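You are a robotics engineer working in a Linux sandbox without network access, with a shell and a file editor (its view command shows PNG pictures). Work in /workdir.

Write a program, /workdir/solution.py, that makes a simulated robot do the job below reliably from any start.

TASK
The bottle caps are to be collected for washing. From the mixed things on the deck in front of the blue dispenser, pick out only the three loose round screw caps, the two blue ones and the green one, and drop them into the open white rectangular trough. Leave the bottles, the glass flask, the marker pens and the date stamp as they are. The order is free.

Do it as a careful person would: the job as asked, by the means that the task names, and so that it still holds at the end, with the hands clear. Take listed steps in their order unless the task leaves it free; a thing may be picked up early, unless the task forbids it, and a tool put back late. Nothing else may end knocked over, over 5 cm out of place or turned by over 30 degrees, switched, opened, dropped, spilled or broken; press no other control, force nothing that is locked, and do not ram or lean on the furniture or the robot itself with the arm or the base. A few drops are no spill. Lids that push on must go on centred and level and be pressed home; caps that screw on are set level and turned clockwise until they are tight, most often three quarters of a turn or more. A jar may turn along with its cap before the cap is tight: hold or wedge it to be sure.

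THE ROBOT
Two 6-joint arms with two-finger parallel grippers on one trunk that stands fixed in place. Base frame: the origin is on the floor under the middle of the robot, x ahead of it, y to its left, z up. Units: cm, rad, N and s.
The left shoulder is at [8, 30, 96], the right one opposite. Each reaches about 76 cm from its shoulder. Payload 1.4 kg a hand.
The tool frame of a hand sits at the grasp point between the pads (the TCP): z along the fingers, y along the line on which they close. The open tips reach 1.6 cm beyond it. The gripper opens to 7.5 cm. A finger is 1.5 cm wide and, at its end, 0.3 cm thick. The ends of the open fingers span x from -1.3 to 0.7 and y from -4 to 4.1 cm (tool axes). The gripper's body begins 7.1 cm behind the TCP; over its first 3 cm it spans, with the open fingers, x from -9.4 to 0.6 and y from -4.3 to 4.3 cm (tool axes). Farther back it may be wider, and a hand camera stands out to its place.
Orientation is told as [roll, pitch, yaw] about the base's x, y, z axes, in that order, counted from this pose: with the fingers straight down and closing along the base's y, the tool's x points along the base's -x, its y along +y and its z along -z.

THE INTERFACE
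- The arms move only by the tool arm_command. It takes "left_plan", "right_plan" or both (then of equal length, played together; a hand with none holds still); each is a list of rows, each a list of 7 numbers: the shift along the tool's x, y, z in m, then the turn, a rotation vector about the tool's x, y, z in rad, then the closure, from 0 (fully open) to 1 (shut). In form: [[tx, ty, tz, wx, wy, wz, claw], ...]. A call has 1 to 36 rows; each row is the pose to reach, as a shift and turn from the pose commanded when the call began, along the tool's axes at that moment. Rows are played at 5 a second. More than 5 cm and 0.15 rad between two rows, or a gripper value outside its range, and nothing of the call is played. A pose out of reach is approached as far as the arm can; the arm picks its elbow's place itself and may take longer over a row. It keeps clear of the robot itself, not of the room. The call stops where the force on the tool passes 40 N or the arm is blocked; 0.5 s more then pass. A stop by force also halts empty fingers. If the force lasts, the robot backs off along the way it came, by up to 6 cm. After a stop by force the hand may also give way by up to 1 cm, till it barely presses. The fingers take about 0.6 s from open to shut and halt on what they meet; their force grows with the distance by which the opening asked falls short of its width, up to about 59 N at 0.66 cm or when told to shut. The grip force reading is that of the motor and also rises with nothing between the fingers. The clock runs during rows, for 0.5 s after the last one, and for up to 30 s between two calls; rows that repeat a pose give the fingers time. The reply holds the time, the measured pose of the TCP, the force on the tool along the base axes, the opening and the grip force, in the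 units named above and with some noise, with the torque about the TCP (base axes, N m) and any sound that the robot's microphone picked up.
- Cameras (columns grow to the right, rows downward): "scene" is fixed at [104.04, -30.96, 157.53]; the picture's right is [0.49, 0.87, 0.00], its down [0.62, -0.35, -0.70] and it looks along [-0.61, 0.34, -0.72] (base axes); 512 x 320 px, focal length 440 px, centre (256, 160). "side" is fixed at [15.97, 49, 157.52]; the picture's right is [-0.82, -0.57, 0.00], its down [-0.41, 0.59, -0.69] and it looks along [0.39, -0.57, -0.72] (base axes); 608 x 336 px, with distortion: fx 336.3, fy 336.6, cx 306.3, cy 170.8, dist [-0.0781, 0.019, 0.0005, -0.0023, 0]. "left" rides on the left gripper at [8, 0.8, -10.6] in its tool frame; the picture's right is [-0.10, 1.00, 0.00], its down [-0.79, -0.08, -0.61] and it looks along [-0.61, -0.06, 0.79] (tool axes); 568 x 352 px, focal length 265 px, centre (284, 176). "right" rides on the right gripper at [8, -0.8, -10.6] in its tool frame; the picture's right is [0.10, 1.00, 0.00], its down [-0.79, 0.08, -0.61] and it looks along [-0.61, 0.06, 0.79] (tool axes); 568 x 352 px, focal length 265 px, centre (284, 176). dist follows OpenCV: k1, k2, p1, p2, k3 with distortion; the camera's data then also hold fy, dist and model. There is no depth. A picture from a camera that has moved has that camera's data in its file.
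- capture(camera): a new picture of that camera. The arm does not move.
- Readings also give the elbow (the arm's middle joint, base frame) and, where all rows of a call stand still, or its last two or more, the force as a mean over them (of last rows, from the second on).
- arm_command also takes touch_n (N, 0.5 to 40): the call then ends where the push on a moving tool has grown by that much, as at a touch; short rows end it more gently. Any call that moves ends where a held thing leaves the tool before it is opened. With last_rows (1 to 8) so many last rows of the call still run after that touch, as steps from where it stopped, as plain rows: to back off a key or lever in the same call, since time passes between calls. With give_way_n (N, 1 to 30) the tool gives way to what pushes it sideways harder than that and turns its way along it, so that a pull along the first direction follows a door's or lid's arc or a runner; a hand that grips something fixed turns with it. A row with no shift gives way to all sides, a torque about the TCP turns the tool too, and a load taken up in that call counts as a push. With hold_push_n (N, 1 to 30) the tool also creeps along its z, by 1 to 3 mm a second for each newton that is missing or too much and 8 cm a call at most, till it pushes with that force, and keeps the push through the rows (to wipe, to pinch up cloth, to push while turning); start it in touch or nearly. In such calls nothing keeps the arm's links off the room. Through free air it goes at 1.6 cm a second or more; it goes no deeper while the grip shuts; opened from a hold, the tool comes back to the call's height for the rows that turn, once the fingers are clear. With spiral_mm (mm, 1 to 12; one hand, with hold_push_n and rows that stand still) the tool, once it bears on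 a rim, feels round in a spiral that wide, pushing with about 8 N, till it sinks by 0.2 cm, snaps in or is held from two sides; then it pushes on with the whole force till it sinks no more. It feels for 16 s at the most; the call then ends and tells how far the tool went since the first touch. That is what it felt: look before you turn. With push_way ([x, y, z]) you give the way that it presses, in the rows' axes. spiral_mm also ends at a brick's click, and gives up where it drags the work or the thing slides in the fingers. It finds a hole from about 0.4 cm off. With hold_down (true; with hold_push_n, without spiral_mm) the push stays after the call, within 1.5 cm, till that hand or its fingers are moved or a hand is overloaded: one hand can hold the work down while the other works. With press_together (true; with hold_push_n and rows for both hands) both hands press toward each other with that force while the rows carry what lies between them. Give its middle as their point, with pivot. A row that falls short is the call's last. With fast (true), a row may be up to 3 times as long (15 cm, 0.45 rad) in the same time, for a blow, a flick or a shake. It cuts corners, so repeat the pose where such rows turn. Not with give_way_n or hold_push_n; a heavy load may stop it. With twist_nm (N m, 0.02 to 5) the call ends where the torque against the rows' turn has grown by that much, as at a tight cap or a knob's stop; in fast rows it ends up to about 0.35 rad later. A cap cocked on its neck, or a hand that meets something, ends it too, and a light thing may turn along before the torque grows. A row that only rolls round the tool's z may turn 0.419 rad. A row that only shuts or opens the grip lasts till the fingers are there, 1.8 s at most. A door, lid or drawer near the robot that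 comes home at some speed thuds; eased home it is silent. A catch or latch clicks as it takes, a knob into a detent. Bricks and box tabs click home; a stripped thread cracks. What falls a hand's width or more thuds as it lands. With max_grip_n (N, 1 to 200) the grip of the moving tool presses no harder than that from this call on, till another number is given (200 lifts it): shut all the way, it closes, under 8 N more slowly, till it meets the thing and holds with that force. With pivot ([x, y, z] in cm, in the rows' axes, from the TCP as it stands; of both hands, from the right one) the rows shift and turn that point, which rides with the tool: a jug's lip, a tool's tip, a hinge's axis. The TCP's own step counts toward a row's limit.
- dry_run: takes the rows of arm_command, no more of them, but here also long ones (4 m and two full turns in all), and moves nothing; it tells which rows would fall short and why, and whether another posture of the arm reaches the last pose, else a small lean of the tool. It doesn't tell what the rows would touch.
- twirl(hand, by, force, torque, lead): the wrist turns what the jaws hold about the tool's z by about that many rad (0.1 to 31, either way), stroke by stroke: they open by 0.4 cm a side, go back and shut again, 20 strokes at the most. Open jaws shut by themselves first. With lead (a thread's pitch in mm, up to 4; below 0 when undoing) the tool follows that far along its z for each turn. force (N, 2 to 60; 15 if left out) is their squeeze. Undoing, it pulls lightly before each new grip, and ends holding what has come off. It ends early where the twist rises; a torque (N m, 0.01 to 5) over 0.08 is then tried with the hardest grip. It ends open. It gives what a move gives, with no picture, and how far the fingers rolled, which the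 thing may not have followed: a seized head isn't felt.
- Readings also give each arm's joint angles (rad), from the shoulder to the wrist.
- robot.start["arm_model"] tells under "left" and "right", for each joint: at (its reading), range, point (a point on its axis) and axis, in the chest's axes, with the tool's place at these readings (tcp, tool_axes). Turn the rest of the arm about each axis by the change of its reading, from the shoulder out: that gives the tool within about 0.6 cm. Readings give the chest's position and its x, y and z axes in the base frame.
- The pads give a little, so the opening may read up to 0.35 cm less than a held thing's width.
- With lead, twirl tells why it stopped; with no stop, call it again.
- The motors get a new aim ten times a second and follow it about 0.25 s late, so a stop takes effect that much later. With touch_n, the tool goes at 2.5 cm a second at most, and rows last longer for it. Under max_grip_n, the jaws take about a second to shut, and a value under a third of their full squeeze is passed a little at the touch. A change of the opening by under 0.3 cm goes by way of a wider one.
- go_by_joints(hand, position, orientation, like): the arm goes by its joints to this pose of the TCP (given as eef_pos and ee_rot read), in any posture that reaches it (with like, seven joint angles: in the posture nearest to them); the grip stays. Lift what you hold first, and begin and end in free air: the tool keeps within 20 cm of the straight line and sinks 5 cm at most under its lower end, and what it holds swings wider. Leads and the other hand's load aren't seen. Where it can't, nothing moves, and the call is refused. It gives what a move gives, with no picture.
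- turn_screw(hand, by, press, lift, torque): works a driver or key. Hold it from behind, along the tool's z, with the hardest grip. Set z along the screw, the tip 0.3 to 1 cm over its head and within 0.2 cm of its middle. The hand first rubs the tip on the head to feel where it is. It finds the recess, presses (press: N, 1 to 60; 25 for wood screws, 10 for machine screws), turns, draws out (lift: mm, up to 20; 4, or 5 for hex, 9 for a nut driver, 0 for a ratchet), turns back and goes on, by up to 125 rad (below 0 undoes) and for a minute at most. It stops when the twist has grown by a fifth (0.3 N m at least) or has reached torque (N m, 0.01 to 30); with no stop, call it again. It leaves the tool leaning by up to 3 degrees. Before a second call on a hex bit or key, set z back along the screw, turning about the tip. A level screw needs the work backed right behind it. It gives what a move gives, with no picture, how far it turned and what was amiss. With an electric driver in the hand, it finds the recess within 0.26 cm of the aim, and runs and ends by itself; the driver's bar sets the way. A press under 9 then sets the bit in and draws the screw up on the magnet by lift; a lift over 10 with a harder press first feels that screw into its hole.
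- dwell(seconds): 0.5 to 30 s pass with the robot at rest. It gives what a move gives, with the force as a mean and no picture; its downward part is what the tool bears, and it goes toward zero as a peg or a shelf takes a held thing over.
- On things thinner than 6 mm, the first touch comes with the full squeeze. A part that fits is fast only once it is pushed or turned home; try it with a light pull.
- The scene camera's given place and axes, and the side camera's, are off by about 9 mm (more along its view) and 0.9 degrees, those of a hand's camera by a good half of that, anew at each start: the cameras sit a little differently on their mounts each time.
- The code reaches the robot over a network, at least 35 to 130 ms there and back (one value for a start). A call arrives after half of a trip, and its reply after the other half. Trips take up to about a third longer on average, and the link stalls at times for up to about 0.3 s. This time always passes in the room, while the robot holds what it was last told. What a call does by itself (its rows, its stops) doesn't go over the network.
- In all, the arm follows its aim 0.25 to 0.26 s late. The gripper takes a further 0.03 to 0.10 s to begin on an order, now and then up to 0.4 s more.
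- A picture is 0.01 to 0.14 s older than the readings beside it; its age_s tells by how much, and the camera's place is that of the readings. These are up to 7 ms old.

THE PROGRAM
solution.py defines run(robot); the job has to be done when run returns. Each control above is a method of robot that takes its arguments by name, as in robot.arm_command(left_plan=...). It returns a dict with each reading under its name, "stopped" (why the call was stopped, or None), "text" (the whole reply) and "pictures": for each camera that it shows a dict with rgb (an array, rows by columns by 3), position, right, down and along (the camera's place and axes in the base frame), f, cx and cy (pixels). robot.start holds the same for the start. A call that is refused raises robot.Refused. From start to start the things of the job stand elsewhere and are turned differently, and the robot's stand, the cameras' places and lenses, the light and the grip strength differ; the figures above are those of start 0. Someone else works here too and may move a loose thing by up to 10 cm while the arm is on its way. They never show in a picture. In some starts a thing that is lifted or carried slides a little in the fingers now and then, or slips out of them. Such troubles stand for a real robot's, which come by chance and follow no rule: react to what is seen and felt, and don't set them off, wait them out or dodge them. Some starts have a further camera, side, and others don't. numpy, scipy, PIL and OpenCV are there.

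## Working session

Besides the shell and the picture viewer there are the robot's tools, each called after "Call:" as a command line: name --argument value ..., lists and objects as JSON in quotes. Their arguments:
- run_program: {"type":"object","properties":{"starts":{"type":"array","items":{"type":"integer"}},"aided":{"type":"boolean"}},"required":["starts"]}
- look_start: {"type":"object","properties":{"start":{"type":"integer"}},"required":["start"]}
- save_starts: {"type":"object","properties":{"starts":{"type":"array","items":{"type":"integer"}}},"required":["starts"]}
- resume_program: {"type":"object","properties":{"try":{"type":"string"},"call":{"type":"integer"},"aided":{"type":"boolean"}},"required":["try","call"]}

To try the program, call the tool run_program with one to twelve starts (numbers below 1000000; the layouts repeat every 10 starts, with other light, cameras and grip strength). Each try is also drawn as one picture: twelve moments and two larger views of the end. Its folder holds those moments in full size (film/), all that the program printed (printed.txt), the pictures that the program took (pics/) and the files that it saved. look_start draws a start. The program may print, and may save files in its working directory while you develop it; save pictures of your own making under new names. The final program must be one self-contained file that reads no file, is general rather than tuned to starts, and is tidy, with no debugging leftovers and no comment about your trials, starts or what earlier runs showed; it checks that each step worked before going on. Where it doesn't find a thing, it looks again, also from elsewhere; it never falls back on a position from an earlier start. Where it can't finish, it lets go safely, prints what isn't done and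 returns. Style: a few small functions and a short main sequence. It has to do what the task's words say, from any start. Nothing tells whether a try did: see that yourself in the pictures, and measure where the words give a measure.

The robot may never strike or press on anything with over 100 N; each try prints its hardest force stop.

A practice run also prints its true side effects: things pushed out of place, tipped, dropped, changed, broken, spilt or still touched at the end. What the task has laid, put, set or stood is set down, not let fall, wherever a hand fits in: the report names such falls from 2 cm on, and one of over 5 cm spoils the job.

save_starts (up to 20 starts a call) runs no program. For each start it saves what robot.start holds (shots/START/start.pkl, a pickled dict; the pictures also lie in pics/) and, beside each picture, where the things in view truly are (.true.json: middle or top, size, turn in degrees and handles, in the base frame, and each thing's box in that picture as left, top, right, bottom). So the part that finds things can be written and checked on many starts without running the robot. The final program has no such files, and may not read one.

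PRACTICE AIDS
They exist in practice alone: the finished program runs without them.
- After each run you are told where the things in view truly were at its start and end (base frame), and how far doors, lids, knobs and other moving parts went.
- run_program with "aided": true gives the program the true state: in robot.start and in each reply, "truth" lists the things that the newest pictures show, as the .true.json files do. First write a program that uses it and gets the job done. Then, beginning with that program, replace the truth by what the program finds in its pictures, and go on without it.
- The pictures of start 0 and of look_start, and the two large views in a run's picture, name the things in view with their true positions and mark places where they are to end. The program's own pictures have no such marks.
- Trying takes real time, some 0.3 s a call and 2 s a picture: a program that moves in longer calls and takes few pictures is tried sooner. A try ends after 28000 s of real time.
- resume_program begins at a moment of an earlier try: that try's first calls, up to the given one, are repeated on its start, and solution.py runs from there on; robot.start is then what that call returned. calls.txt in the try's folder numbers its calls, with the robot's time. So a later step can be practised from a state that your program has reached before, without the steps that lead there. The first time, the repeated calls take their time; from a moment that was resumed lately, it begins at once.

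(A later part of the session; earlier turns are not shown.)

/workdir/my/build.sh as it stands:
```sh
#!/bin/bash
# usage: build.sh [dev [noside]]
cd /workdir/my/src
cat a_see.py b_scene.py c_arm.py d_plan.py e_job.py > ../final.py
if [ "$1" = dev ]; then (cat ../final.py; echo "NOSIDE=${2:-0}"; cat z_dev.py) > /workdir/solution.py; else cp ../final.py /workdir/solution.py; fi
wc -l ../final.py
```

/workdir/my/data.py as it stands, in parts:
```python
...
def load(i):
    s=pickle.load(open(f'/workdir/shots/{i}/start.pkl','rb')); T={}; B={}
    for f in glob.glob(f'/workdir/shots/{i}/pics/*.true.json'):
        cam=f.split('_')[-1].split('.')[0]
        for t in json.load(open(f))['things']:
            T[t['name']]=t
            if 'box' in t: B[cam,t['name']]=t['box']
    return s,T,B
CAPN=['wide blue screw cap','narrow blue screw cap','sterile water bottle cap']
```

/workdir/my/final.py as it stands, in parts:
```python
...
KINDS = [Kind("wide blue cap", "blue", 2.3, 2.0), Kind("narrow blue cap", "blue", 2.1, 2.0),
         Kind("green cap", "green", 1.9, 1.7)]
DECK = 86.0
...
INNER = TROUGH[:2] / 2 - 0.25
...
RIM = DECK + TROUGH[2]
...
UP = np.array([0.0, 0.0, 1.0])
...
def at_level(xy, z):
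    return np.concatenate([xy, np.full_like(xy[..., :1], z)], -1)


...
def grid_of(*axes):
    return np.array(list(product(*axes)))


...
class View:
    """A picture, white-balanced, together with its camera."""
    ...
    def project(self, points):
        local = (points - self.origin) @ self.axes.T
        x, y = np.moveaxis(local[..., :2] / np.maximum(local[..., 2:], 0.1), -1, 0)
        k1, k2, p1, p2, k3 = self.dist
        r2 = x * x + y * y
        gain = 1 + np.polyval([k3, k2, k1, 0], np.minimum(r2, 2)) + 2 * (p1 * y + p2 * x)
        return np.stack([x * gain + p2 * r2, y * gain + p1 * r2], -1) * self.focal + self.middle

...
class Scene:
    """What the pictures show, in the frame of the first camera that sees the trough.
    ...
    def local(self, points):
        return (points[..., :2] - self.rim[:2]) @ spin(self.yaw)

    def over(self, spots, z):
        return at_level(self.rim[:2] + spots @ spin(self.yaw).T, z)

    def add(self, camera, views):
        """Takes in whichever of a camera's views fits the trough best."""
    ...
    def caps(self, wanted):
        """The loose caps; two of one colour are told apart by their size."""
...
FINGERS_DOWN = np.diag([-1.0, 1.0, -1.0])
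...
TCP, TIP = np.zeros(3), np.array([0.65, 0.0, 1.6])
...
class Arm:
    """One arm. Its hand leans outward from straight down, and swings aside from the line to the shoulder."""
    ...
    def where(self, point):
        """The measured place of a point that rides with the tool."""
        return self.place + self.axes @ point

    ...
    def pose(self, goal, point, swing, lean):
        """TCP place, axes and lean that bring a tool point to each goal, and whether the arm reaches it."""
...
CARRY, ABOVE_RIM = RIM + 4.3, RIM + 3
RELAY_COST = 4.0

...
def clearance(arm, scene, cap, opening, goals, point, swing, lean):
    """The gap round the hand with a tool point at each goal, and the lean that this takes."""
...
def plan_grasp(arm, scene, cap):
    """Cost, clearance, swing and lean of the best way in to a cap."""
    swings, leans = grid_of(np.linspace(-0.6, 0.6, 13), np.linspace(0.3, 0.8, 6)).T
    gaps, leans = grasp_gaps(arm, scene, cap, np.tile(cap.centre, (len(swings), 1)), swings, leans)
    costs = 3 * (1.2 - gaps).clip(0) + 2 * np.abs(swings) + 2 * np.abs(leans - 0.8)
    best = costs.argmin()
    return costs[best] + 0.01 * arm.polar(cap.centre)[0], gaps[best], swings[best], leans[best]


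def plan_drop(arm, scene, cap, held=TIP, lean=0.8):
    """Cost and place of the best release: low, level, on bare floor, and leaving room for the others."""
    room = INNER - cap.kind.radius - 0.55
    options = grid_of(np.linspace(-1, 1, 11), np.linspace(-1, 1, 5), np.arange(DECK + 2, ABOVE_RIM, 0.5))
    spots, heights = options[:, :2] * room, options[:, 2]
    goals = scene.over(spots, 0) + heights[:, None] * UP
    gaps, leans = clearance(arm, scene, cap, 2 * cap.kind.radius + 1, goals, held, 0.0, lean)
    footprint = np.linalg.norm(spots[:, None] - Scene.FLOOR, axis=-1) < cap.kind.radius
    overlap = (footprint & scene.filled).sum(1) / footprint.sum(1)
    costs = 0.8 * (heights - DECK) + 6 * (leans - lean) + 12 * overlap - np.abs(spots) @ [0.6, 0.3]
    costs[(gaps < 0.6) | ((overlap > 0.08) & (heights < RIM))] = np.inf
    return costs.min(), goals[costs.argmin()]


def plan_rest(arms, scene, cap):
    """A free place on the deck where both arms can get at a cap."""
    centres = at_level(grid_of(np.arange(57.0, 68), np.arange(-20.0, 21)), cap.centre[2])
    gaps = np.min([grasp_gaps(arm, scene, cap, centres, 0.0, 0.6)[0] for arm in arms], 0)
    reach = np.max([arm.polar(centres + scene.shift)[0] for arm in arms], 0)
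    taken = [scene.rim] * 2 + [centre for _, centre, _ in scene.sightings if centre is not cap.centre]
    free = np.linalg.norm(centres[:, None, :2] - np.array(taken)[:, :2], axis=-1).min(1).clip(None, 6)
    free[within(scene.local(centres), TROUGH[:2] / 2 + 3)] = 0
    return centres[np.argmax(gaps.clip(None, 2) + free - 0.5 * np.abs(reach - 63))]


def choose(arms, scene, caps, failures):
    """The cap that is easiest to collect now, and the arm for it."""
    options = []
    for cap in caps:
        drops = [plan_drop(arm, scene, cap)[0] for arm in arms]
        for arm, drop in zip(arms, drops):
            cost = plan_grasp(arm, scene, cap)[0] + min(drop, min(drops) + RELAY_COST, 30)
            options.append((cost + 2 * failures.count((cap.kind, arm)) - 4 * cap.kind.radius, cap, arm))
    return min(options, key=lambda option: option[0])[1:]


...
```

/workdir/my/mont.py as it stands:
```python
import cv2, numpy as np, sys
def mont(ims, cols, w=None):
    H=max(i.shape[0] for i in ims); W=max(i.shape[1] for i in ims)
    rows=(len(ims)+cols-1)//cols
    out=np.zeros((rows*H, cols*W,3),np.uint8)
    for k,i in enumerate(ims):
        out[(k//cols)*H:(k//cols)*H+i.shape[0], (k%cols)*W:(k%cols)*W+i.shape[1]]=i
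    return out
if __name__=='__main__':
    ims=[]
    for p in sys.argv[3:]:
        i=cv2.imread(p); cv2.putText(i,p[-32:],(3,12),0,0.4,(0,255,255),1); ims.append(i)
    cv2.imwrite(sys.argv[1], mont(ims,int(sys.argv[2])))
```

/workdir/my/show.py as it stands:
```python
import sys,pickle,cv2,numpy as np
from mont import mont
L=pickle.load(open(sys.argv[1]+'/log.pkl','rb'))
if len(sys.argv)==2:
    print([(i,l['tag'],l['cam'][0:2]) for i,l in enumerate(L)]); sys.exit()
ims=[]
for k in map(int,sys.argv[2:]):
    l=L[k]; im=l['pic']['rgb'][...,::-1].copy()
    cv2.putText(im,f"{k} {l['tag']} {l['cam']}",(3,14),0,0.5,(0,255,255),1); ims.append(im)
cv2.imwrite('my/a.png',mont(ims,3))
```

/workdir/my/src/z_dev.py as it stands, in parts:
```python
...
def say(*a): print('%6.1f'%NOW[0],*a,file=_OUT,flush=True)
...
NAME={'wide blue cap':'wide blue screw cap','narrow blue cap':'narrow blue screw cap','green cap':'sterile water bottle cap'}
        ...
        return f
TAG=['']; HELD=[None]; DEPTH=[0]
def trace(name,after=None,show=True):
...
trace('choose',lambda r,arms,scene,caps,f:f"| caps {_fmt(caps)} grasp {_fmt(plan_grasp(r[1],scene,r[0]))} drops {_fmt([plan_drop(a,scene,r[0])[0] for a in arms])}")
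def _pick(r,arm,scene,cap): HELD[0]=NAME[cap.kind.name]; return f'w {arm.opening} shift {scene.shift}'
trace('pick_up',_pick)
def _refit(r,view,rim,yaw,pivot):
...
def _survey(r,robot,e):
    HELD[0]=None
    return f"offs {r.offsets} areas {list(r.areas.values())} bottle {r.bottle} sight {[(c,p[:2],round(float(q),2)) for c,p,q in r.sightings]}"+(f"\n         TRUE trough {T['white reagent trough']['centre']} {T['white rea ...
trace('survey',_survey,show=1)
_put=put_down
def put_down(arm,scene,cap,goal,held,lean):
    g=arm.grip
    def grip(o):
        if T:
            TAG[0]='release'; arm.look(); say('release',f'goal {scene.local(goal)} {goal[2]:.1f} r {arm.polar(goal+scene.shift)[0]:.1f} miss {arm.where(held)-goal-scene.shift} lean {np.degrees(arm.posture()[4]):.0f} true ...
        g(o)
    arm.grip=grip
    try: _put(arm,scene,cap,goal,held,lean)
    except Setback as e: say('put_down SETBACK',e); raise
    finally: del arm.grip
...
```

```bash
cd /workdir && cat runs/013_start0/dev.txt; echo; cat runs/013_start3/dev.txt; python3 my/show.py runs/013_start0
```

```text
  10.4 survey  offs {'scene': array([0., 0., 0.]), 'side': array([-0.25,  1.45,  0.  ])} areas [np.float64(0.0), np.float64(0.0), np.float64(0.0), np.float64(0.0)] bottle [66.89 25.95 94.65] sight [('blue', array([56.86,  1.23]), 2.06), ('blue', array([62.84, 11.35]), 2.24), ('green', array([ 68.09, -17.92]), 1.82)]
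         TRUE trough [66.7, -4.6, 88.0] -101.0 W[-14.61  -6.61  87.  ]/0 N[ -3.65 -10.59  87.  ]/0 G[12.91  3.83 86.8 ]/0
  10.4 choose (narrow blue cap@[56.86  1.23 87.  ], right) | caps (wide blue cap@[62.84 11.35 87.  ], narrow blue cap@[56.86  1.23 87.  ], green cap@[ 68.09 -17.92  86.85]) grasp (0.60, 2.25, 0.00, 0.80) drops (1.64, 0.94)
  20.9 sight_cap  err [ 0.73  0.52 -0.42] tipmiss [ 9.4   5.59 -8.46] lean 46 swing 0 mount [-0.43  0.39  0.58] n1 drift 0.04
  25.3 sight_cap  err [ 0.63  0.36 -0.21] tipmiss [ 4.52  2.63 -3.83] lean 46 swing 0 mount [-0.43  0.39  0.58] n1 drift 0.08
  27.8 sight_cap  err [ 0.58  0.25 -0.13] tipmiss [ 1.33  0.64 -2.51] lean 46 swing 0 mount [-0.43  0.39  0.58] n1 drift 0.05
  30.1 sight_cap  err [ 0.56  0.23 -0.07] tipmiss [0.4  0.12 0.18] lean 46 swing 0 mount [-0.45  0.39  0.65] n2 drift 0.07
  31.9 sight_cap  err [ 0.52  0.17 -0.07] tipmiss [-0.36 -0.22 -0.2 ] lean 46 swing -0 mount [-0.43  0.39  0.65] n3 drift 0.06
  33.7 sight_cap  err [ 0.54  0.23 -0.07] tipmiss [-0.15 -0.06  0.15] lean 46 swing 0 mount [-0.45  0.38  0.64] n4 drift 0.04
  38.2       MOVED narrow blue screw cap [57.0, 1.0, 87.0] [56.3, 0.6, 88.1] 0.0 0.0 2
  40.8       MOVED narrow blue screw cap [56.3, 0.6, 88.1] [53.0, -1.4, 93.9] 0.0 0.0 1
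  40.8 pick_up ([0.22 0.   0.97], 0.80) w 4.05 shift [ 0.69 -0.   -0.07]
  43.5 refit_trough  0.54 prior err [0.15 0.05 0.15] fit err [-0.15  0.1  -0.01] tilt 0
  46.5 refit_trough  0.66 prior err [0.15 0.04 0.09] fit err [-0.11  0.02  0.03] tilt 0
  58.3 release goal [ 1.38 -0.68] 89.0 r 67.7 miss [-0.03  0.09 -0.3 ] lean 49 true local [-1.15  0.69 88.6 ] tilt 3 err [-0.03 -0.23 -0.4 ] w 4.05
  69.9 survey  offs {'scene': array([0., 0., 0.]), 'side': array([-0.13,  1.42,  0.  ])} areas [np.float64(18.5), np.float64(0.0), np.float64(20.0), np.float64(0.0)] bottle [67.03 25.92 94.65] sight [('blue', array([62.84, 11.35]), 2.24), ('green', array([ 68.09, -17.93]), 1.83)]
         TRUE trough [66.7, -4.6, 88.0] -101.0 W[-14.61  -6.61  87.  ]/0 N[-0.65  0.18 87.4 ]/0 G[12.91  3.83 86.8 ]/0
  69.9 choose (green cap@[ 68.09 -17.93  86.85], right) | caps (wide blue cap@[62.84 11.35 87.  ], green cap@[ 68.09 -17.93  86.85]) grasp (0.63, 2.25, 0.00, 0.80) drops (1.94, 0.98)
  78.9 sight_cap  err [ 1.24  0.38 -0.61] tipmiss [10.85  2.38 -8.3 ] lean 46 swing 0 mount [-0.45  0.38  0.64] n4 drift 0.04
  83.4 sight_cap  err [ 0.86  0.34 -0.32] tipmiss [ 4.21  0.94 -4.5 ] lean 46 swing 0 mount [-0.43  0.38  0.64] n5 drift 0.05
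  85.7 sight_cap  err [ 0.74  0.32 -0.19] tipmiss [ 1.81  0.32 -2.17] lean 46 swing 0 mount [-0.43  0.38  0.64] n6 drift 0.03
  88.1 sight_cap  err [ 0.79  0.35 -0.15] tipmiss [ 0.    0.02 -0.09] lean 46 swing 0 mount [-0.43  0.38  0.63] n7 drift 0.06
  92.6       MOVED sterile water bottle cap [67.9, -17.9, 86.9] [67.2, -18.1, 87.7] 0.0 0.0 2
  95.2       MOVED sterile water bottle cap [67.2, -18.1, 87.7] [63.3, -18.8, 93.9] 0.0 0.0 1
  95.2 pick_up ([0.38 0.   1.36], 0.80) w 3.66 shift [ 0.7   0.28 -0.2 ]
  98.3 refit_trough  0.55 prior err [ 0.09 -0.02  0.07] fit err [-0.27  0.05  0.02] tilt 2
 102.6 refit_trough  0.70 prior err [ 0.1  -0.07  0.07] fit err [-0.33 -0.07  0.13] tilt 0
 110.4 release goal [-3.65  1.55] 91.0 r 63.1 miss [ 0.   -0.01  0.15] lean 46 true local [ 3.54 -1.96 91.2 ] tilt 1 err [-0.38  0.19  0.2 ] w 3.66
 121.2 survey  offs {'scene': array([0., 0., 0.]), 'side': array([-0.1 ,  1.54,  0.  ])} areas [np.float64(19.0), np.float64(14.25), np.float64(19.75), np.float64(7.0)] bottle [67.06 26.03 94.65] sight [('blue', array([62.84, 11.35]), 2.25)]
         TRUE trough [66.7, -4.6, 88.0] -101.0 W[-14.61  -6.61  87.  ]/0 N[-0.65  0.18 87.4 ]/0 G[ 3.54 -1.96 87.2 ]/0
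 121.2 choose (wide blue cap@[62.84 11.35 87.  ], left) | caps (wide blue cap@[62.84 11.35 87.  ]) grasp (0.60, 2.24, 0.00, 0.80) drops (6.95, 5.30)
 130.4 sight_cap  err [ 0.74 -0.81  1.95] tipmiss [ 9.99 -4.66 -6.18] lean 46 swing -0 mount [ 0.9   0.27 -0.3 ] n1 drift 0.03
 134.8 sight_cap  err [ 0.65 -0.96  1.57] tipmiss [ 4.7  -1.79 -4.65] lean 46 swing 0 mount [ 0.9   0.26 -0.3 ] n2 drift 0.04
 137.4 sight_cap  err [ 0.38 -0.98  1.4 ] tipmiss [ 1.63 -0.72 -2.56] lean 46 swing 0 mount [ 0.9   0.24 -0.31] n3 drift 0.04
 139.8 sight_cap  err [ 0.42 -1.05  1.27] tipmiss [ 0.19 -0.18 -0.05] lean 46 swing 0 mount [ 0.94  0.24 -0.32] n4 drift 0.02
 144.6       MOVED wide blue screw cap [63.0, 11.0, 87.0] [62.3, 11.2, 88.3] 0.0 0.0 1
 147.1       MOVED wide blue screw cap [62.3, 11.2, 88.3] [58.4, 12.5, 93.7] 0.0 0.0 0
 147.1 pick_up ([ 0.09 -0.    1.39], 0.80) w 4.45 shift [ 0.58 -1.4   1.27]
 150.5 refit_trough  0.59 prior err [ 0.3  0.2 -0.2] fit err [-0.33  0.31 -0.17] tilt 1
 154.4 refit_trough  0.66 prior err [ 0.11  0.32 -0.51] fit err [-0.27  0.19 -0.16] tilt 5
 166.0       MOVED white reagent trough [66.7, -4.6, 88.0] [67.0, -4.8, 88.0] -101.0 -102.0 0
 169.2 release goal [3.25 1.15] 91.5 r 68.7 miss [ 0.1  -0.05  0.43] lean 52 true local [-3.17 -2.04 91.2 ] tilt 5 err [-0.89  0.09 -0.3 ] w 4.45
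 180.8 survey  offs {'scene': array([0., 0., 0.]), 'side': array([-0.13,  1.42,  0.  ])} areas [np.float64(31.75), np.float64(14.75), np.float64(29.25), np.float64(7.25)] bottle [67.   25.92 94.65] sight []
         TRUE trough [66.9, -4.7, 88.0] -101.0 W[-3.66 -1.63 90.1 ]/41 N[-0.55  0.2  87.4 ]/0 G[ 3.54 -1.96 87.2 ]/0

  10.3 survey  offs {'scene': array([0., 0., 0.]), 'side': array([-1.24, -0.28,  0.  ])} areas [np.float64(0.0), np.float64(0.0), np.float64(0.0), np.float64(0.0)] bottle [69.74 23.88 94.65] sight [('blue', array([60.91,  5.51]), 1.97), ('blue', array([67.15, 15.41]), 2.14), ('green', array([ 71.52, -13.62]), 1.66)]
         TRUE trough [73.2, 0.6, 88.0] -156.0 W[ -1.51 -16.18  87.  ]/0 N[ 8.04 -9.49 87.  ]/0 G[ 5.71 12.34 86.8 ]/0
  10.3 choose (narrow blue cap@[60.91  5.51 87.  ], right) | caps (wide blue cap@[67.15 15.41 87.  ], narrow blue cap@[60.91  5.51 87.  ], green cap@[ 71.52 -13.62  86.85]) grasp (0.65, 1.48, 0.00, 0.80) drops (1.98, 1.48)
  21.4 sight_cap  err [ 1.35  0.41 -0.63] tipmiss [11.13  6.57 -8.22] lean 46 swing 0 mount None n0 drift 0.12
  26.3 sight_cap  err [ 1.12  0.   -0.21] tipmiss [ 3.84  1.91 -4.48] lean 48 swing 0 mount None n0 drift 0.09
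  28.6 sight_cap  err [ 1.    0.03 -0.11] tipmiss [ 1.48  1.04 -2.35] lean 48 swing 0 mount None n0 drift 0.11
  30.9 sight_cap  err [ 0.85  0.16 -0.25] tipmiss [-0.2   0.19 -0.14] lean 48 swing -0 mount [0.2  0.09 0.15] n1 drift 0.12
  35.5       MOVED narrow blue screw cap [62.2, 5.8, 87.0] [61.6, 5.4, 88.5] 1.0 1.0 1
  38.1       MOVED narrow blue screw cap [61.6, 5.4, 88.5] [57.9, 3.1, 93.4] 1.0 1.0 1
  38.1 pick_up ([0.35 0.   1.24], 0.84) w 4.06 shift [ 1.93  0.65 -0.25]
  41.0 refit_trough  0.75 prior err [-0.26 -0.08  0.1 ] fit err [ 0.18 -0.26 -0.13] tilt 1
  44.4 refit_trough  0.69 prior err [-0.18 -0.1   0.03] fit err [ 0.08 -0.22 -0.06] tilt 11
  56.6 release goal [-3.45 -0.  ] 90.0 r 71.2 miss [-0.07 -0.04 -0.3 ] lean 58 true local [ 3.61  0.25 89.6 ] tilt 12 err [-0.05 -0.3  -0.4 ] w 4.02
  68.2 survey  offs {'scene': array([0., 0., 0.]), 'side': array([-1.24, -0.28,  0.  ])} areas [np.float64(20.25), np.float64(0.0), np.float64(18.75), np.float64(0.0)] bottle [69.74 23.88 94.65] sight [('blue', array([67.15, 15.41]), 2.14), ('green', array([ 71.5, -13.6]), 1.67)]
         TRUE trough [73.2, 0.6, 88.0] -156.0 W[ -1.51 -16.18  87.  ]/0 N[ 2.13  1.35 87.4 ]/0 G[ 5.71 12.34 86.8 ]/0
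  68.2 choose (wide blue cap@[67.15 15.41 87.  ], left) | caps (wide blue cap@[67.15 15.41 87.  ], green cap@[ 71.5  -13.6   86.85]) grasp (5.85, -0.54, 0.00, 0.80) drops (4.51, 6.97)
  77.5 sight_cap  err [0.46 0.19 0.58] tipmiss [ 9.31 -2.1  -7.01] lean 46 swing 0 mount None n0 drift 0.01
  81.6 sight_cap  err [0.28 0.5  0.58] tipmiss [ 4.25 -0.67 -4.83] lean 46 swing 0 mount None n0 drift 0.05
  84.1 sight_cap  err [ 0.36 -0.1   0.39] tipmiss [ 2.14 -0.92 -2.56] lean 46 swing 0 mount [-0.06 -0.83  0.34] n1 drift 0.05
  86.6       MOVED blue bottle [71.1, 24.4, 94.6] [72.0, 25.0, 94.6] 176.0 -175.0 0
  86.6 sight_cap  err [ 0.25 -0.1   0.39] tipmiss [-0.4  -0.12 -0.2 ] lean 46 swing 0 mount [-0.09 -0.81  0.36] n2 drift 0.06
  88.3 sight_cap  err [ 0.32 -0.15  0.45] tipmiss [-0.14 -0.1   0.2 ] lean 46 swing 0 mount [-0.12 -0.82  0.37] n3 drift 0.04
  93.0       MOVED wide blue screw cap [68.0, 15.8, 87.0] [67.3, 16.0, 88.2] 0.0 0.0 2
  95.5       MOVED wide blue screw cap [67.3, 16.0, 88.2] [63.2, 17.0, 93.6] 0.0 0.0 2
  95.5 pick_up ([ 0.14 -0.    0.97], 0.80) w 4.48 shift [1.17 0.44 0.45]
  98.8 refit_trough  0.60 prior err [-0.46  0.11  0.02] fit err [-0.61 -0.07  0.13] tilt 1
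 102.7 refit_trough  0.81 prior err [-0.5   0.   -0.13] fit err [-0.22 -0.19 -0.02] tilt 8
 113.3 release goal [1.95 1.15] 91.0 r 74.0 miss [0.06 0.1  0.02] lean 68 true local [-1.39 -0.91 90.7 ] tilt 21 err [-0.45 -0.42 -0.3 ] w 4.48
 125.1 survey  offs {'scene': array([0., 0., 0.]), 'side': array([-1.18, -0.12,  0.  ])} areas [np.float64(44.75), np.float64(0.0), np.float64(39.75), np.float64(0.0)] bottle [70.76 24.63 94.65] sight [('green', array([ 71.51, -13.61]), 1.66)]
         TRUE trough [73.2, 0.6, 88.0] -156.0 W[-2.    0.67 87.4 ]/0 N[ 2.4   1.45 87.4 ]/0 G[ 5.71 12.34 86.8 ]/0
 125.1 choose (green cap@[ 71.51 -13.61  86.85], right) | caps (green cap@[ 71.51 -13.61  86.85]) grasp (1.28, 1.05, 0.00, 0.88) drops (4.62, 5.13)
 134.7 sight_cap  err [ 1.65  0.28 -1.11] tipmiss [11.86  3.23 -8.96] lean 46 swing 0 mount [0.2  0.09 0.15] n1 drift 0.11
 139.7 sight_cap  err [ 1.24  0.26 -0.53] tipmiss [ 4.45  1.29 -4.03] lean 55 swing -0 mount [0.2  0.09 0.15] n1 drift 0.10
 142.0 sight_cap  err [ 1.15  0.45 -0.4 ] tipmiss [ 1.59  0.69 -2.43] lean 55 swing 0 mount [0.19 0.13 0.14] n2 drift 0.12
 144.3 sight_cap  err [ 1.14  0.55 -0.26] tipmiss [-0.1   0.18  0.02] lean 55 swing 0 mount [0.2  0.17 0.12] n3 drift 0.12
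 148.7       MOVED sterile water bottle cap [73.0, -13.1, 86.9] [72.4, -13.2, 87.7] 0.0 0.0 2
 151.3       MOVED sterile water bottle cap [72.4, -13.2, 87.7] [68.4, -14.2, 93.4] 0.0 0.0 1
 151.3 pick_up ([0.29 0.   1.29], 0.96) w 3.69 shift [ 2.63  1.17 -0.31]
 154.4 refit_trough  0.73 prior err [ 0.27  0.11 -0.03] fit err [-0.2  -0.45 -0.12] tilt 5
 158.5 refit_trough  0.72 prior err [ 0.19  0.04 -0.11] fit err [-0.31 -0.35 -0.12] tilt 4
 169.9 release goal [-3.65  1.55] 91.5 r 71.1 miss [-0.03  0.06  0.12] lean 60 true local [ 4.05 -1.47 91.4 ] tilt 4 err [-0.33 -0.3  -0.1 ] w 3.69
 181.3 survey  offs {'scene': array([0., 0., 0.]), 'side': array([-1.13, -0.23,  0.  ])} areas [np.float64(42.75), np.float64(4.5), np.float64(39.25), np.float64(6.75)] bottle [70.82 24.51 94.65] sight []
         TRUE trough [73.2, 0.6, 88.0] -156.0 W[-2.    0.67 87.4 ]/0 N[ 2.31  1.49 87.4 ]/0 G[ 4.12 -3.04 88.3 ]/90
[(0, 'survey', 'sc'), (1, 'survey', 'si'), (2, 'sight_cap', 'ri'), (3, 'approach', 'sc'), (4, 'approach', 'si'), (5, 'sight_cap', 'ri'), (6, 'sight_cap', 'ri'), (7, 'sight_cap', 'ri'), (8, 'sight_cap', 'ri'), (9, 'sight_cap', 'ri'), (10, 'sight_trough', 'ri'), (11, 'sight_trough', 'ri'), (12, 'sight_trough', 'sc'), (13, 'sight_trough', 'si'), (14, 'release', 'ri'), (15, 'survey', 'sc'), (16, 'survey', 'si'), (17, 'sight_cap', 'ri'), (18, 'approach', 'sc'), (19, 'approach', 'si'), (20, 'sight_cap', 'ri'), (21, 'sight_cap', 'ri'), (22, 'sight_cap', 'ri'), (23, 'sight_trough', 'ri'), (24, 'sight_trough', 'ri'), (25, 'sight_trough', 'sc'), (26, 'sight_trough', 'si'), (27, 'release', 'ri'), (28, 'survey', 'sc'), (29, 'survey', 'si'), (30, 'sight_cap', 'le'), (31, 'approach', 'sc'), (32, 'approach', 'si'), (33, 'sight_cap', 'le'), (34, 'sight_cap', 'le'), (35, 'sight_cap', 'le'), (36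, 'sight_trough', 'le'), (37, 'sight_trough', 'le'), (38, 'sight_trough', 'sc'), (39, 'sight_trough', 'si'), (40, 'release', 'le'), (41, 'survey', 'sc'), (42, 'survey', 'si')]
```

View /workdir/runs/013_start0/film.png

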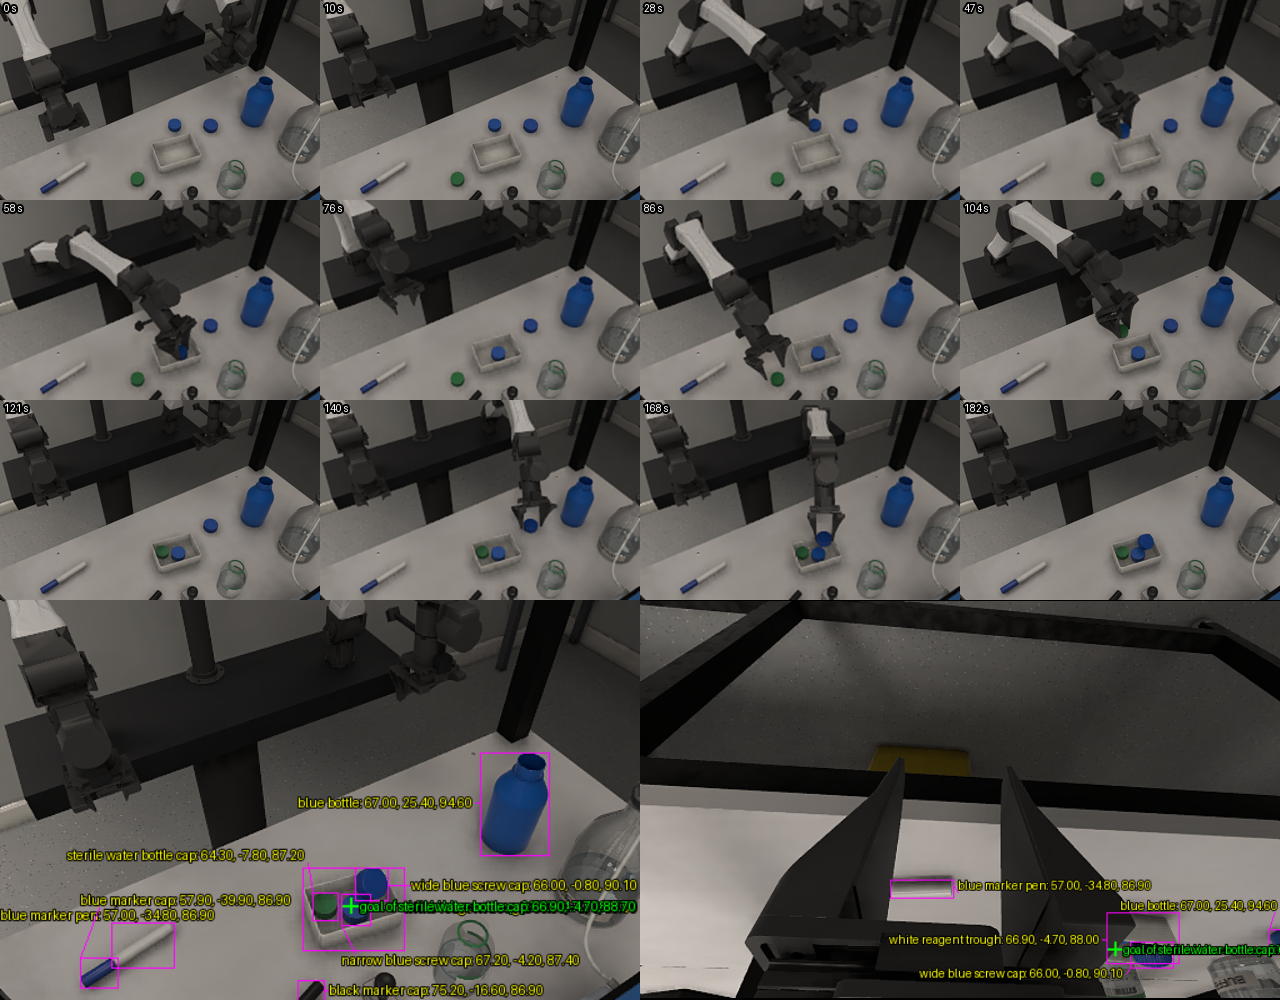

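```bash
cd /workdir && cat my/data.py; cat > my/z.py <<'E'
import json,glob,numpy as np
for i in range(10):
    T={}
    for j in range(i,80,10):
        for f in glob.glob(f'shots/{j}/pics/*.true.json')+glob.glob(f'shots/{j}/*.true.json'):
            d=json.load(open(f))
            d=d if isinstance(d,list) else d.get('things',d)
            for t in d: T[t['name']]=t
    if i==0:
        for n,t in T.items(): print(n,{k:v for k,v in t.items() if k not in('name','box')})
    o=np.array(T['narrow blue screw cap']['centre'][:2])-[57,1]
    print(i,o,' '.join(f"{n[:14]}:{np.round(np.array(t['centre'][:2])-o,1)}" for n,t in T.items() if 'centre' in t and any(w in n for w in('trough','bottle','flask','stamp')) and 'cap' not in n),T['white reagent trough']['yaw'])
E
python3 my/z.py
```

```text
import pickle, json, glob, numpy as np
def load(i):
    s=pickle.load(open(f'/workdir/shots/{i}/start.pkl','rb')); T={}; B={}
    for f in glob.glob(f'/workdir/shots/{i}/pics/*.true.json'):
        cam=f.split('_')[-1].split('.')[0]
        for t in json.load(open(f))['things']:
            T[t['name']]=t
            if 'box' in t: B[cam,t['name']]=t['box']
    return s,T,B
CAPN=['wide blue screw cap','narrow blue screw cap','sterile water bottle cap']
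wide blue screw cap {'centre': [63.0, 11.0, 87.0], 'size': [4.6, 4.6, 2.0], 'yaw': 0.0, 'tilt': 0, 'foot_top_z': [86.0, 88.0]}
white reagent trough {'centre': [66.7, -4.6, 88.0], 'size': [12.7, 8.5, 4.0], 'yaw': -101.0, 'tilt': 0, 'foot_top_z': [86.0, 90.0]}
narrow blue screw cap {'centre': [57.0, 1.0, 87.0], 'size': [4.2, 4.2, 2.0], 'yaw': 0.0, 'tilt': 0, 'foot_top_z': [86.0, 88.0]}
sterile water bottle cap {'centre': [68.0, -18.0, 86.8], 'size': [3.8, 3.8, 1.7], 'yaw': 0.0, 'tilt': 0, 'foot_top_z': [86.0, 87.7]}
blue marker pen {'centre': [57.0, -34.8, 86.9], 'size': [1.8, 1.8, 11.8], 'yaw': 10.0, 'tilt': 90, 'foot_top_z': [85.9, 87.9]}
blue marker cap {'centre': [57.9, -39.9, 86.9], 'size': [1.8, 1.8, 4.5], 'yaw': 10.0, 'tilt': 90, 'foot_top_z': [85.9, 87.9]}
blue bottle {'centre': [67.0, 25.4, 94.6], 'size': [8.0, 8.0, 17.3], 'yaw': -99.0, 'tilt': 0, 'foot_top_z': [86.0, 103.3]}
black marker cap {'centre': [75.2, -16.6, 86.9], 'size': [1.8, 1.8, 4.5], 'yaw': 20.0, 'tilt': 90, 'foot_top_z': [85.9, 87.9]}
black marker pen {'centre': [77.0, -21.5, 86.9], 'size': [1.8, 1.8, 11.8], 'yaw': 20.0, 'tilt': 90, 'foot_top_z': [85.9, 87.9]}
tall glass flask {'centre': [82.8, 27.7, 98.5], 'size': [10.8, 10.5, 25.0], 'yaw': 0.0, 'tilt': 0, 'foot_top_z': [86.0, 111.0]}
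0 [0. 0.] white reagent :[66.7 -4.6] blue bottle:[67.  25.4] tall glass fla:[82.8 27.7] -101.0
1 [0. 0.] white reagent :[69.2 -6.5] blue bottle:[71.4 22.1] tall glass fla:[82.8 27.7] -162.0
2 [0. 0.] white reagent :[69.2 -4.2] blue bottle:[63.6 28.1] tall glass fla:[82.8 27.7] 108.0
3 [5. 5.] white reagent :[68.2 -4.4] blue bottle:[66.1 19.4] -156.0
4 [ 5. -5.] white reagent :[66.8 -6.1] blue bottle:[66.1 23.4] 81.0
5 [0. 5.] white reagent :[68.4 -1.8] blue bottle:[70.  20.1] tall glass fla:[82.8 27.7] 0.0
6 [5. 0.] white reagent :[68.2 -4.1] blue bottle:[69.1 28.7] -119.0
7 [ 5. -5.] white reagent :[69.  -1.8] blue bottle:[70.2 28.6] -150.0
8 [0. 0.] white reagent :[68.3 -4.3] blue bottle:[70.4 22.4] tall glass fla:[82.8 27.7] -75.0
9 [ 0. -5.] white reagent :[68.7 -1. ] blue bottle:[64.4 22.1] tall glass fla:[82.8 27.7] date stamp:[81. -9.] 34.0
```

```bash
cd /workdir && python3 - <<'E'
import cv2,sys
sys.path.insert(0,'my')
from data import *
from mont import mont
ims=[]
for i in (5,7,9,3):
    s,T,B=load(i)
    print(i,list(T))
    im=s['pictures']['scene']['rgb'][...,::-1]
    ims.append(cv2.resize(cv2.convertScaleAbs(im[130:,180:],alpha=1.3),None,fx=2,fy=2,interpolation=cv2.INTER_CUBIC))
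import numpy as np
h=min(a.shape[0] for a in ims); w=min(a.shape[1] for a in ims)
ims=[a[:h,:w] for a in ims]
cv2.imwrite('my/a.png',np.vstack([np.hstack(ims[:2]),np.hstack(ims[2:])]))
E
python3 my/show.py runs/013_start3 >/dev/null
```

```text
5 ['wide blue screw cap', 'white reagent trough', 'narrow blue screw cap', 'sterile water bottle cap', 'blue marker pen', 'blue marker cap', 'blue bottle', 'small blue-capped bottle', 'black marker pen', 'black marker cap', 'tall glass flask']
7 ['wide blue screw cap', 'white reagent trough', 'narrow blue screw cap', 'sterile water bottle cap', 'blue marker pen', 'blue marker cap', 'blue bottle', 'black marker cap', 'small blue-capped bottle', 'black marker pen']
9 ['wide blue screw cap', 'white reagent trough', 'narrow blue screw cap', 'sterile water bottle cap', 'blue marker pen', 'blue marker cap', 'blue bottle', 'black marker cap', 'black marker pen', 'small blue-capped bottle', 'tall glass flask', 'date stamp']
3 ['wide blue screw cap', 'white reagent trough', 'narrow blue screw cap', 'sterile water bottle cap', 'blue marker pen', 'blue marker cap', 'blue bottle', 'black marker pen', 'black marker cap']
```

View /workdir/my/a.png

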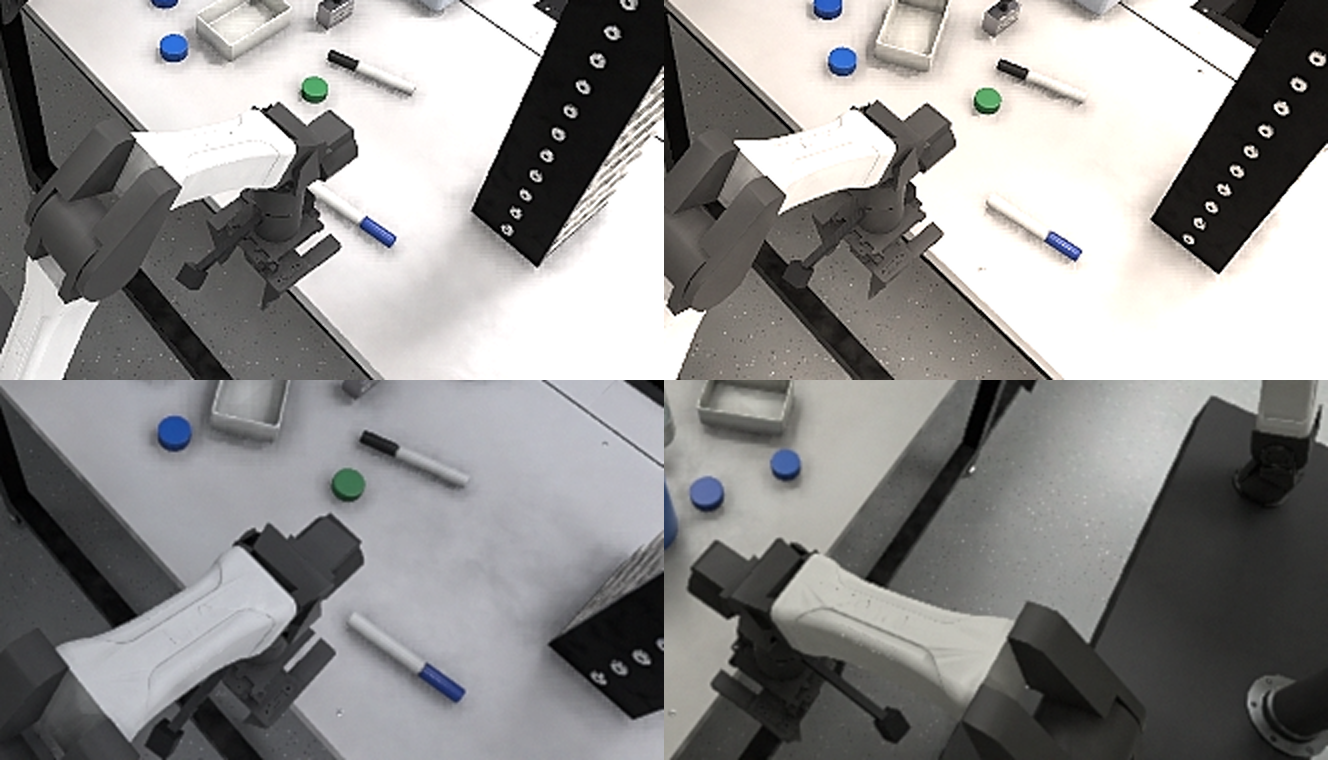

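```bash
cd /workdir && python3 - <<'E'
import sys
sys.path.insert(0,'my')
from data import *
seen={}
for i in range(80):
    s,T,B=load(i)
    o=np.array(T['narrow blue screw cap']['centre'][:2])-[57,1] if 'narrow blue screw cap' in T else None
    if o is None: continue
    for n,t in T.items():
        c=t.get('centre') or t.get('top')
        if c and not any(w in n for w in('marker','screw cap','trough','blue bottle')):
            seen.setdefault(n,set()).add((tuple(np.round(np.array(c[:2])-o,1).tolist()),c[2],tuple(t.get('size',[]))))
for n,v in seen.items(): print(n,v)
E
```

```text
sterile water bottle cap {((68.0, -18.0), 86.8, (3.8, 3.8, 1.7))}
tall glass flask {((82.8, 27.7), 98.5, (10.8, 10.5, 25.0))}
small blue-capped bottle {((74.8, 39.6), 90.6, (5.2, 5.2, 9.3)), ((75.9, 39.6), 90.6, (5.2, 5.2, 9.3)), ((75.0, 42.6), 90.6, (5.2, 5.2, 9.3)), ((78.1, 41.8), 90.6, (5.2, 5.2, 9.3)), ((72.8, 41.2), 90.6, (5.2, 5.2, 9.3))}
date stamp {((81.0, -9.0), 90.2, (5.4, 2.8, 8.4))}
clear microplate {((78.5, -50.0), 101.7, (12.8, 8.6, 1.4))}
```

```bash
cd /workdir && cat > my/z.py <<'E'
import sys,cv2
sys.path.insert(0,'my')
from data import *
from final import *
ims=[]
s,T,B=load(0)
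for cam in('scene','side'):
    v=View(s['pictures'][cam]); 
    c=v.project(np.array([76,0,90.])).astype(int)
    K=5
    im=cv2.resize(s['pictures'][cam]['rgb'][...,::-1],None,fx=K,fy=K,interpolation=cv2.INTER_CUBIC)
    for x in range(70,91,5):
        for y in range(-10,16,5):
            p=((v.project(np.array([x,y,86.]))+0.5)*K).astype(int); cv2.circle(im,tuple(p.tolist()),2,(0,0,255),-1); cv2.putText(im,f'{x},{y}',tuple(p.tolist()),0,0.35,(0,255,255),1)
    c=c*K; im=np.pad(im,((300,300),(300,300),(0,0)))
    ims.append(im[c[1]:c[1]+600,c[0]:c[0]+600])
cv2.imwrite('my/a.png',np.hstack(ims))
E
python3 my/z.py
```

```text
(no output)
```

View /workdir/my/a.png

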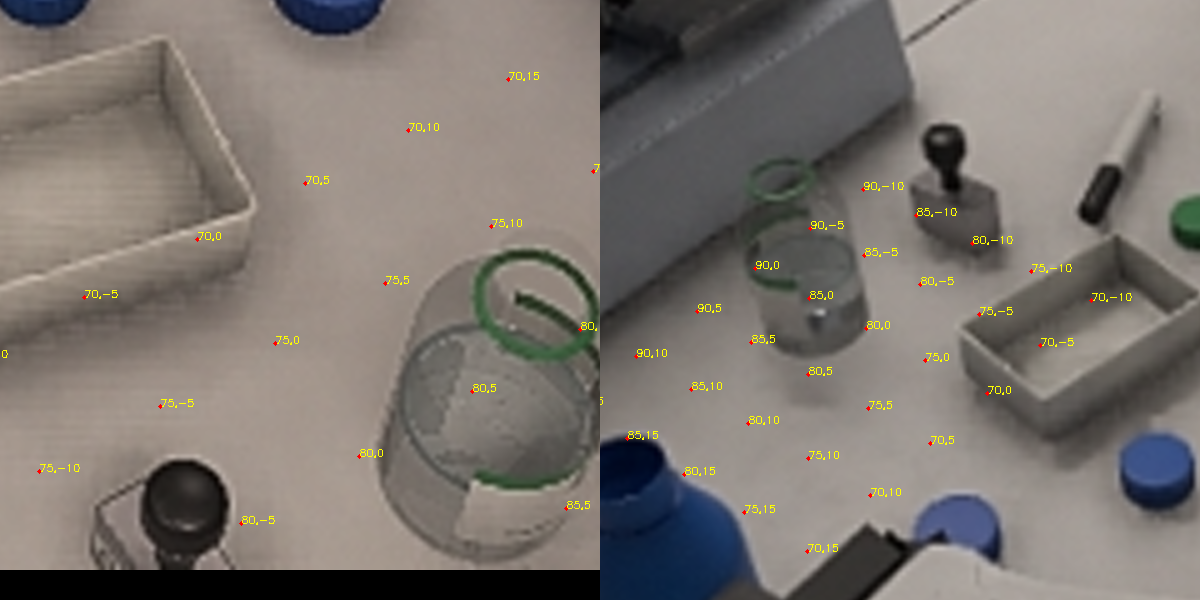

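```bash
cd /workdir && python3 - <<'E'
import re
p='my/src/d_plan.py'; s=open(p).read()
a=s.index('def plan_drop'); b=s.index('def plan_rest')
s=s[:a]+'''def plan_drop(arm, scene, cap, held=TIP, lean=0.8):
    """Cost and place of the best release: level, clear of the rim, on bare floor, leaving room for others."""
    room = INNER - cap.kind.radius
    options = grid_of(np.linspace(-1, 1, 15), np.linspace(-1, 1, 7), np.arange(DECK + 2.5, ABOVE_RIM, 0.5))
    spots, heights = options[:, :2] * (room - 0.6), options[:, 2]
    goals = scene.over(spots, 0) + heights[:, None] * UP
    gaps, leans = clearance(arm, scene, cap, 2 * cap.kind.radius + 1, goals, held, 0.0, lean)
    footprint = np.linalg.norm(spots[:, None] - Scene.FLOOR, axis=-1) < cap.kind.radius + 0.2
    overlap = (footprint & scene.filled).sum(1) / footprint.sum(1)
    near_rim = (1.2 - room + np.abs(spots)).clip(0).sum(1)
    costs = 0.5 * (heights - DECK) + 6 * (leans - lean) + 2 * (1.2 - gaps).clip(0) + 10 * overlap
    costs += np.where(overlap > 0.02, 3 + 5 * near_rim, 3 - np.abs(spots) @ [1.0, 0.6])
    costs[(gaps < 0.6) | ((overlap > 0.02) & (heights < RIM))] = np.inf
    return costs.min(), goals[costs.argmin()]


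'''+s[b:]
a=s.index('def choose')
s=s[:a]+'''def choose(arms, scene, caps, failures):
    """The next cap, large and easy ones first, and the arm for it."""
    options = []
    for cap in caps:
        drops = np.array([plan_drop(arm, scene, cap)[0] for arm in arms]).clip(None, 30)
        for arm, drop in zip(arms, drops - drops.min()):
            cost = plan_grasp(arm, scene, cap)[0] + min(drop, RELAY_COST) + 2 * failures.count((cap.kind, arm))
            options.append((cost - 22 * cap.kind.radius, cap, arm))
    return min(options, key=lambda option: option[0])[1:]
'''
s=s.replace("np.linspace(-0.6, 0.6, 13)","np.linspace(-1, 1, 21)").replace("RELAY_COST = 4.0","RELAY_COST = 4.5")
open(p,'w').write(s)
E
my/build.sh dev; cat > my/z.py <<'E'
import sys,cv2
sys.path.insert(0,'my')
from data import *
from final import *
np.set_printoptions(precision=2,suppress=True,linewidth=200)
class R: pass
def setup(i):
    s,T,B=load(i); r=R(); r.start=s
    arms=[Arm(r,k) for k in('left','right')]
    sc=Scene(); t=T['white reagent trough']; sc.rim=at_level(np.array(t['centre'][:2]),RIM); sc.yaw=np.radians(t['yaw'])
    sc.bottle=np.array(T['blue bottle']['centre'])
    sc.sightings=[(k.colour,np.array(T[n]['centre']),k.radius) for k,n in zip(KINDS,CAPN)]
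    return arms,sc
if __name__=='__main__':
  for i in range(10):
    arms,sc=setup(i); wanted=list(KINDS); print('L',i)
    while sc.sightings:
        cap,arm=choose(arms,sc,sc.caps(wanted),[])
        g=plan_grasp(arm,sc,cap); d={a.side:plan_drop(a,sc,cap,TIP,g[3]) for a in arms}
        use=arm if d[arm.side][0]<min(v[0] for v in d.values())+RELAY_COST else [a for a in arms if a is not arm][0]
        goal=d[use.side][1]; lean=use.pose(goal,TIP,0.0,g[3])[2]
        print('  ',cap.kind.name[:6],arm.side,np.array(g),'drops',np.array([v[0] for v in d.values()]),use.side,sc.local(goal),goal[2],'lean %.0f'%np.degrees(lean))
        sc.filled|=np.linalg.norm(Scene.FLOOR-sc.local(goal),axis=1)<cap.kind.radius+0.1
        sc.sightings=[s for s in sc.sightings if s[1] is not cap.centre]; wanted.remove(cap.kind)
E
time python3 my/z.py
```

```text
776 ../final.py
L 0
   wide b left [0.6  2.24 0.   0.8 ] drops [2.48 1.89] left [-3.2 -1.1] 91.5 lean 52
   narrow right [0.6  2.25 0.   0.8 ] drops [2.69 1.57] right [ 3.4 -1.3] 91.5 lean 46
   green  right [0.63 2.2  0.   0.8 ] drops [4.63 4.25] right [0.51 1.5 ] 90.5 lean 48
L 1
   wide b left [0.6  2.26 0.   0.8 ] drops [2.9  1.89] left [ 3.2 -1.1] 91.0 lean 56
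   narrow right [0.6  2.27 0.   0.8 ] drops [3.7 2.9] right [-3.4  1.3] 91.5 lean 58
   green  right [0.63 1.63 0.   0.8 ] drops [8.83 7.62] right [0. 0.] 90.0 lean 50
L 2
   wide b left [0.6  2.29 0.   0.8 ] drops [2.44 2.33] left [3.2 1.1] 91.0 lean 54
   narrow right [0.6  2.33 0.   0.8 ] drops [3.56 1.95] right [-3.4  1.3] 91.5 lean 50
   green  right [0.63 2.28 0.   0.8 ] drops [6.23 3.69] right [-0.51 -1.5 ] 88.5 lean 54
L 3
   wide b left [3.08 0.98 0.8  0.89] drops [2.46 2.68] left [ 3.2 -1.1] 91.0 lean 58
   narrow left [0.61 2.23 0.   0.8 ] drops [4.03 6.53] left [-3.4 -1.3] 91.0 lean 70
   green  right [2.21 0.76 0.   0.9 ] drops [6.21 6.12] right [-0.51  1.5 ] 91.5 lean 68
L 4
   wide b left [0.66 2.31 0.   0.8 ] drops [5.39 2.12] left [3.2 1.1] 91.0 lean 72
   narrow right [0.62 2.28 0.   0.8 ] drops [21.31  1.74] right [-3.4  1.3] 91.5 lean 48
   green  right [0.71 1.27 0.   0.82] drops [20.27  4.36] right [-0.51 -1.5 ] 88.5 lean 54
L 5
   wide b left [0.59 1.23 0.   0.8 ] drops [1.89 2.38] left [-3.2  1.1] 91.5 lean 46
   narrow left [0.56 2.27 0.   0.8 ] drops [2.84 3.52] left [3.4 1.3] 91.5 lean 58
   green  right [0.64 2.25 0.   0.8 ] drops [5.19 5.56] right [ 0.51 -1.5 ] 91.5 lean 58
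L 6
   wide b left [0.65 2.3  0.   0.8 ] drops [4.26 2.58] left [-3.2 -1.1] 91.5 lean 68
   narrow right [0.64 2.3  0.   0.8 ] drops [3.84 2.25] right [ 3.4 -1.3] 91.0 lean 53
   green  right [0.79 1.48 0.   0.86] drops [10.4   5.77] right [0.51 1.5 ] 91.0 lean 63
L 7
   wide b left [0.66 2.25 0.   0.8 ] drops [4.37 2.64] left [ 3.2 -1.1] 91.5 lean 70
   narrow right [0.62 2.24 0.   0.8 ] drops [17.5   4.15] right [-3.4 -1.3] 91.5 lean 70
   green  right [0.71 1.91 0.   0.82] drops [17.48  6.06] right [-0.51  1.5 ] 91.5 lean 64
L 8
   wide b left [0.6  2.23 0.   0.8 ] drops [2.37 2.06] left [-3.2 -1.1] 91.0 lean 52
   narrow right [0.6  2.24 0.   0.8 ] drops [3.22 1.69] right [ 3.4 -1.3] 91.5 lean 47
   green  right [0.63 2.19 0.   0.8 ] drops [5.93 3.48] right [0.51 1.5 ] 88.5 lean 52
L 9
   wide b right [0.73 1.69 0.   0.83] drops [2.83 1.89] right [-3.2 -1.1] 91.5 lean 48
   narrow right [0.57 1.99 0.   0.8 ] drops [3.42 2.74] right [3.4 1.3] 91.5 lean 57
   green  right [0.62 2.22 0.   0.8 ] drops [8.58 7.66] right [0. 0.] 90.0 lean 49
real	0m36.625s
user	0m33.635s
sys	0m2.917s
```

```bash
cd /workdir && sed -i 's/RELAY_COST = 4.5/RELAY_COST = 3.0/' my/src/d_plan.py && python3 - <<'E'
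p='my/src/z_dev.py'; s=open(p).read()
s=s.replace("""            T[t['name']]=t
""","""            T[t['name']]=t
            if t['name']==HELD[0] and HAND[0] and HAND[0]+'_eef_pos' in r:
                k=HAND[0]; A=Rotation.from_euler('xyz',r[k+'_ee_rot']).as_matrix()@FINGERS_DOWN
                INH.append(f"{(np.array(t['centre'])-r[k+'_eef_pos'])@A}/{t['tilt']}/{r[k+'_grip_width']}".replace(' ',',').replace(',,',',').replace('[,','['))
""")
s=s.replace("TAG=[''];","HAND=[None]; INH=[]; TAG=[''];")
s=s.replace("def _pick(r,arm,scene,cap): HELD[0]=NAME[cap.kind.name]; return f'w {arm.opening} shift {scene.shift}'\ntrace('pick_up',_pick)",
"""def _pick(r,arm,scene,cap): return f'w {arm.opening} shift {scene.shift}'
trace('pick_up',_pick)
_pu=pick_up
def pick_up(arm,scene,cap):
    g=arm.grip
    def grip(o):
        if o==0: HELD[0]=NAME[cap.kind.name]; HAND[0]=arm.side
        g(o)
    arm.grip=grip
    try: return _pu(arm,scene,cap)
    finally: del arm.grip""")
s=s.replace("""    HELD[0]=None
""","""    HELD[0]=None
    if INH: say('inhand',' '.join(INH)); INH.clear()
""")
s=s.replace("        g(o)\n    arm.grip=grip\n    try: _put","        HAND[0]=None; g(o)\n    arm.grip=grip\n    try: _put")
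s=s.replace("{list(r.areas.values())}","{np.array(list(r.areas.values()))}")
open(p,'w').write(s)
E
my/build.sh dev
```

```text
776 ../final.py
```

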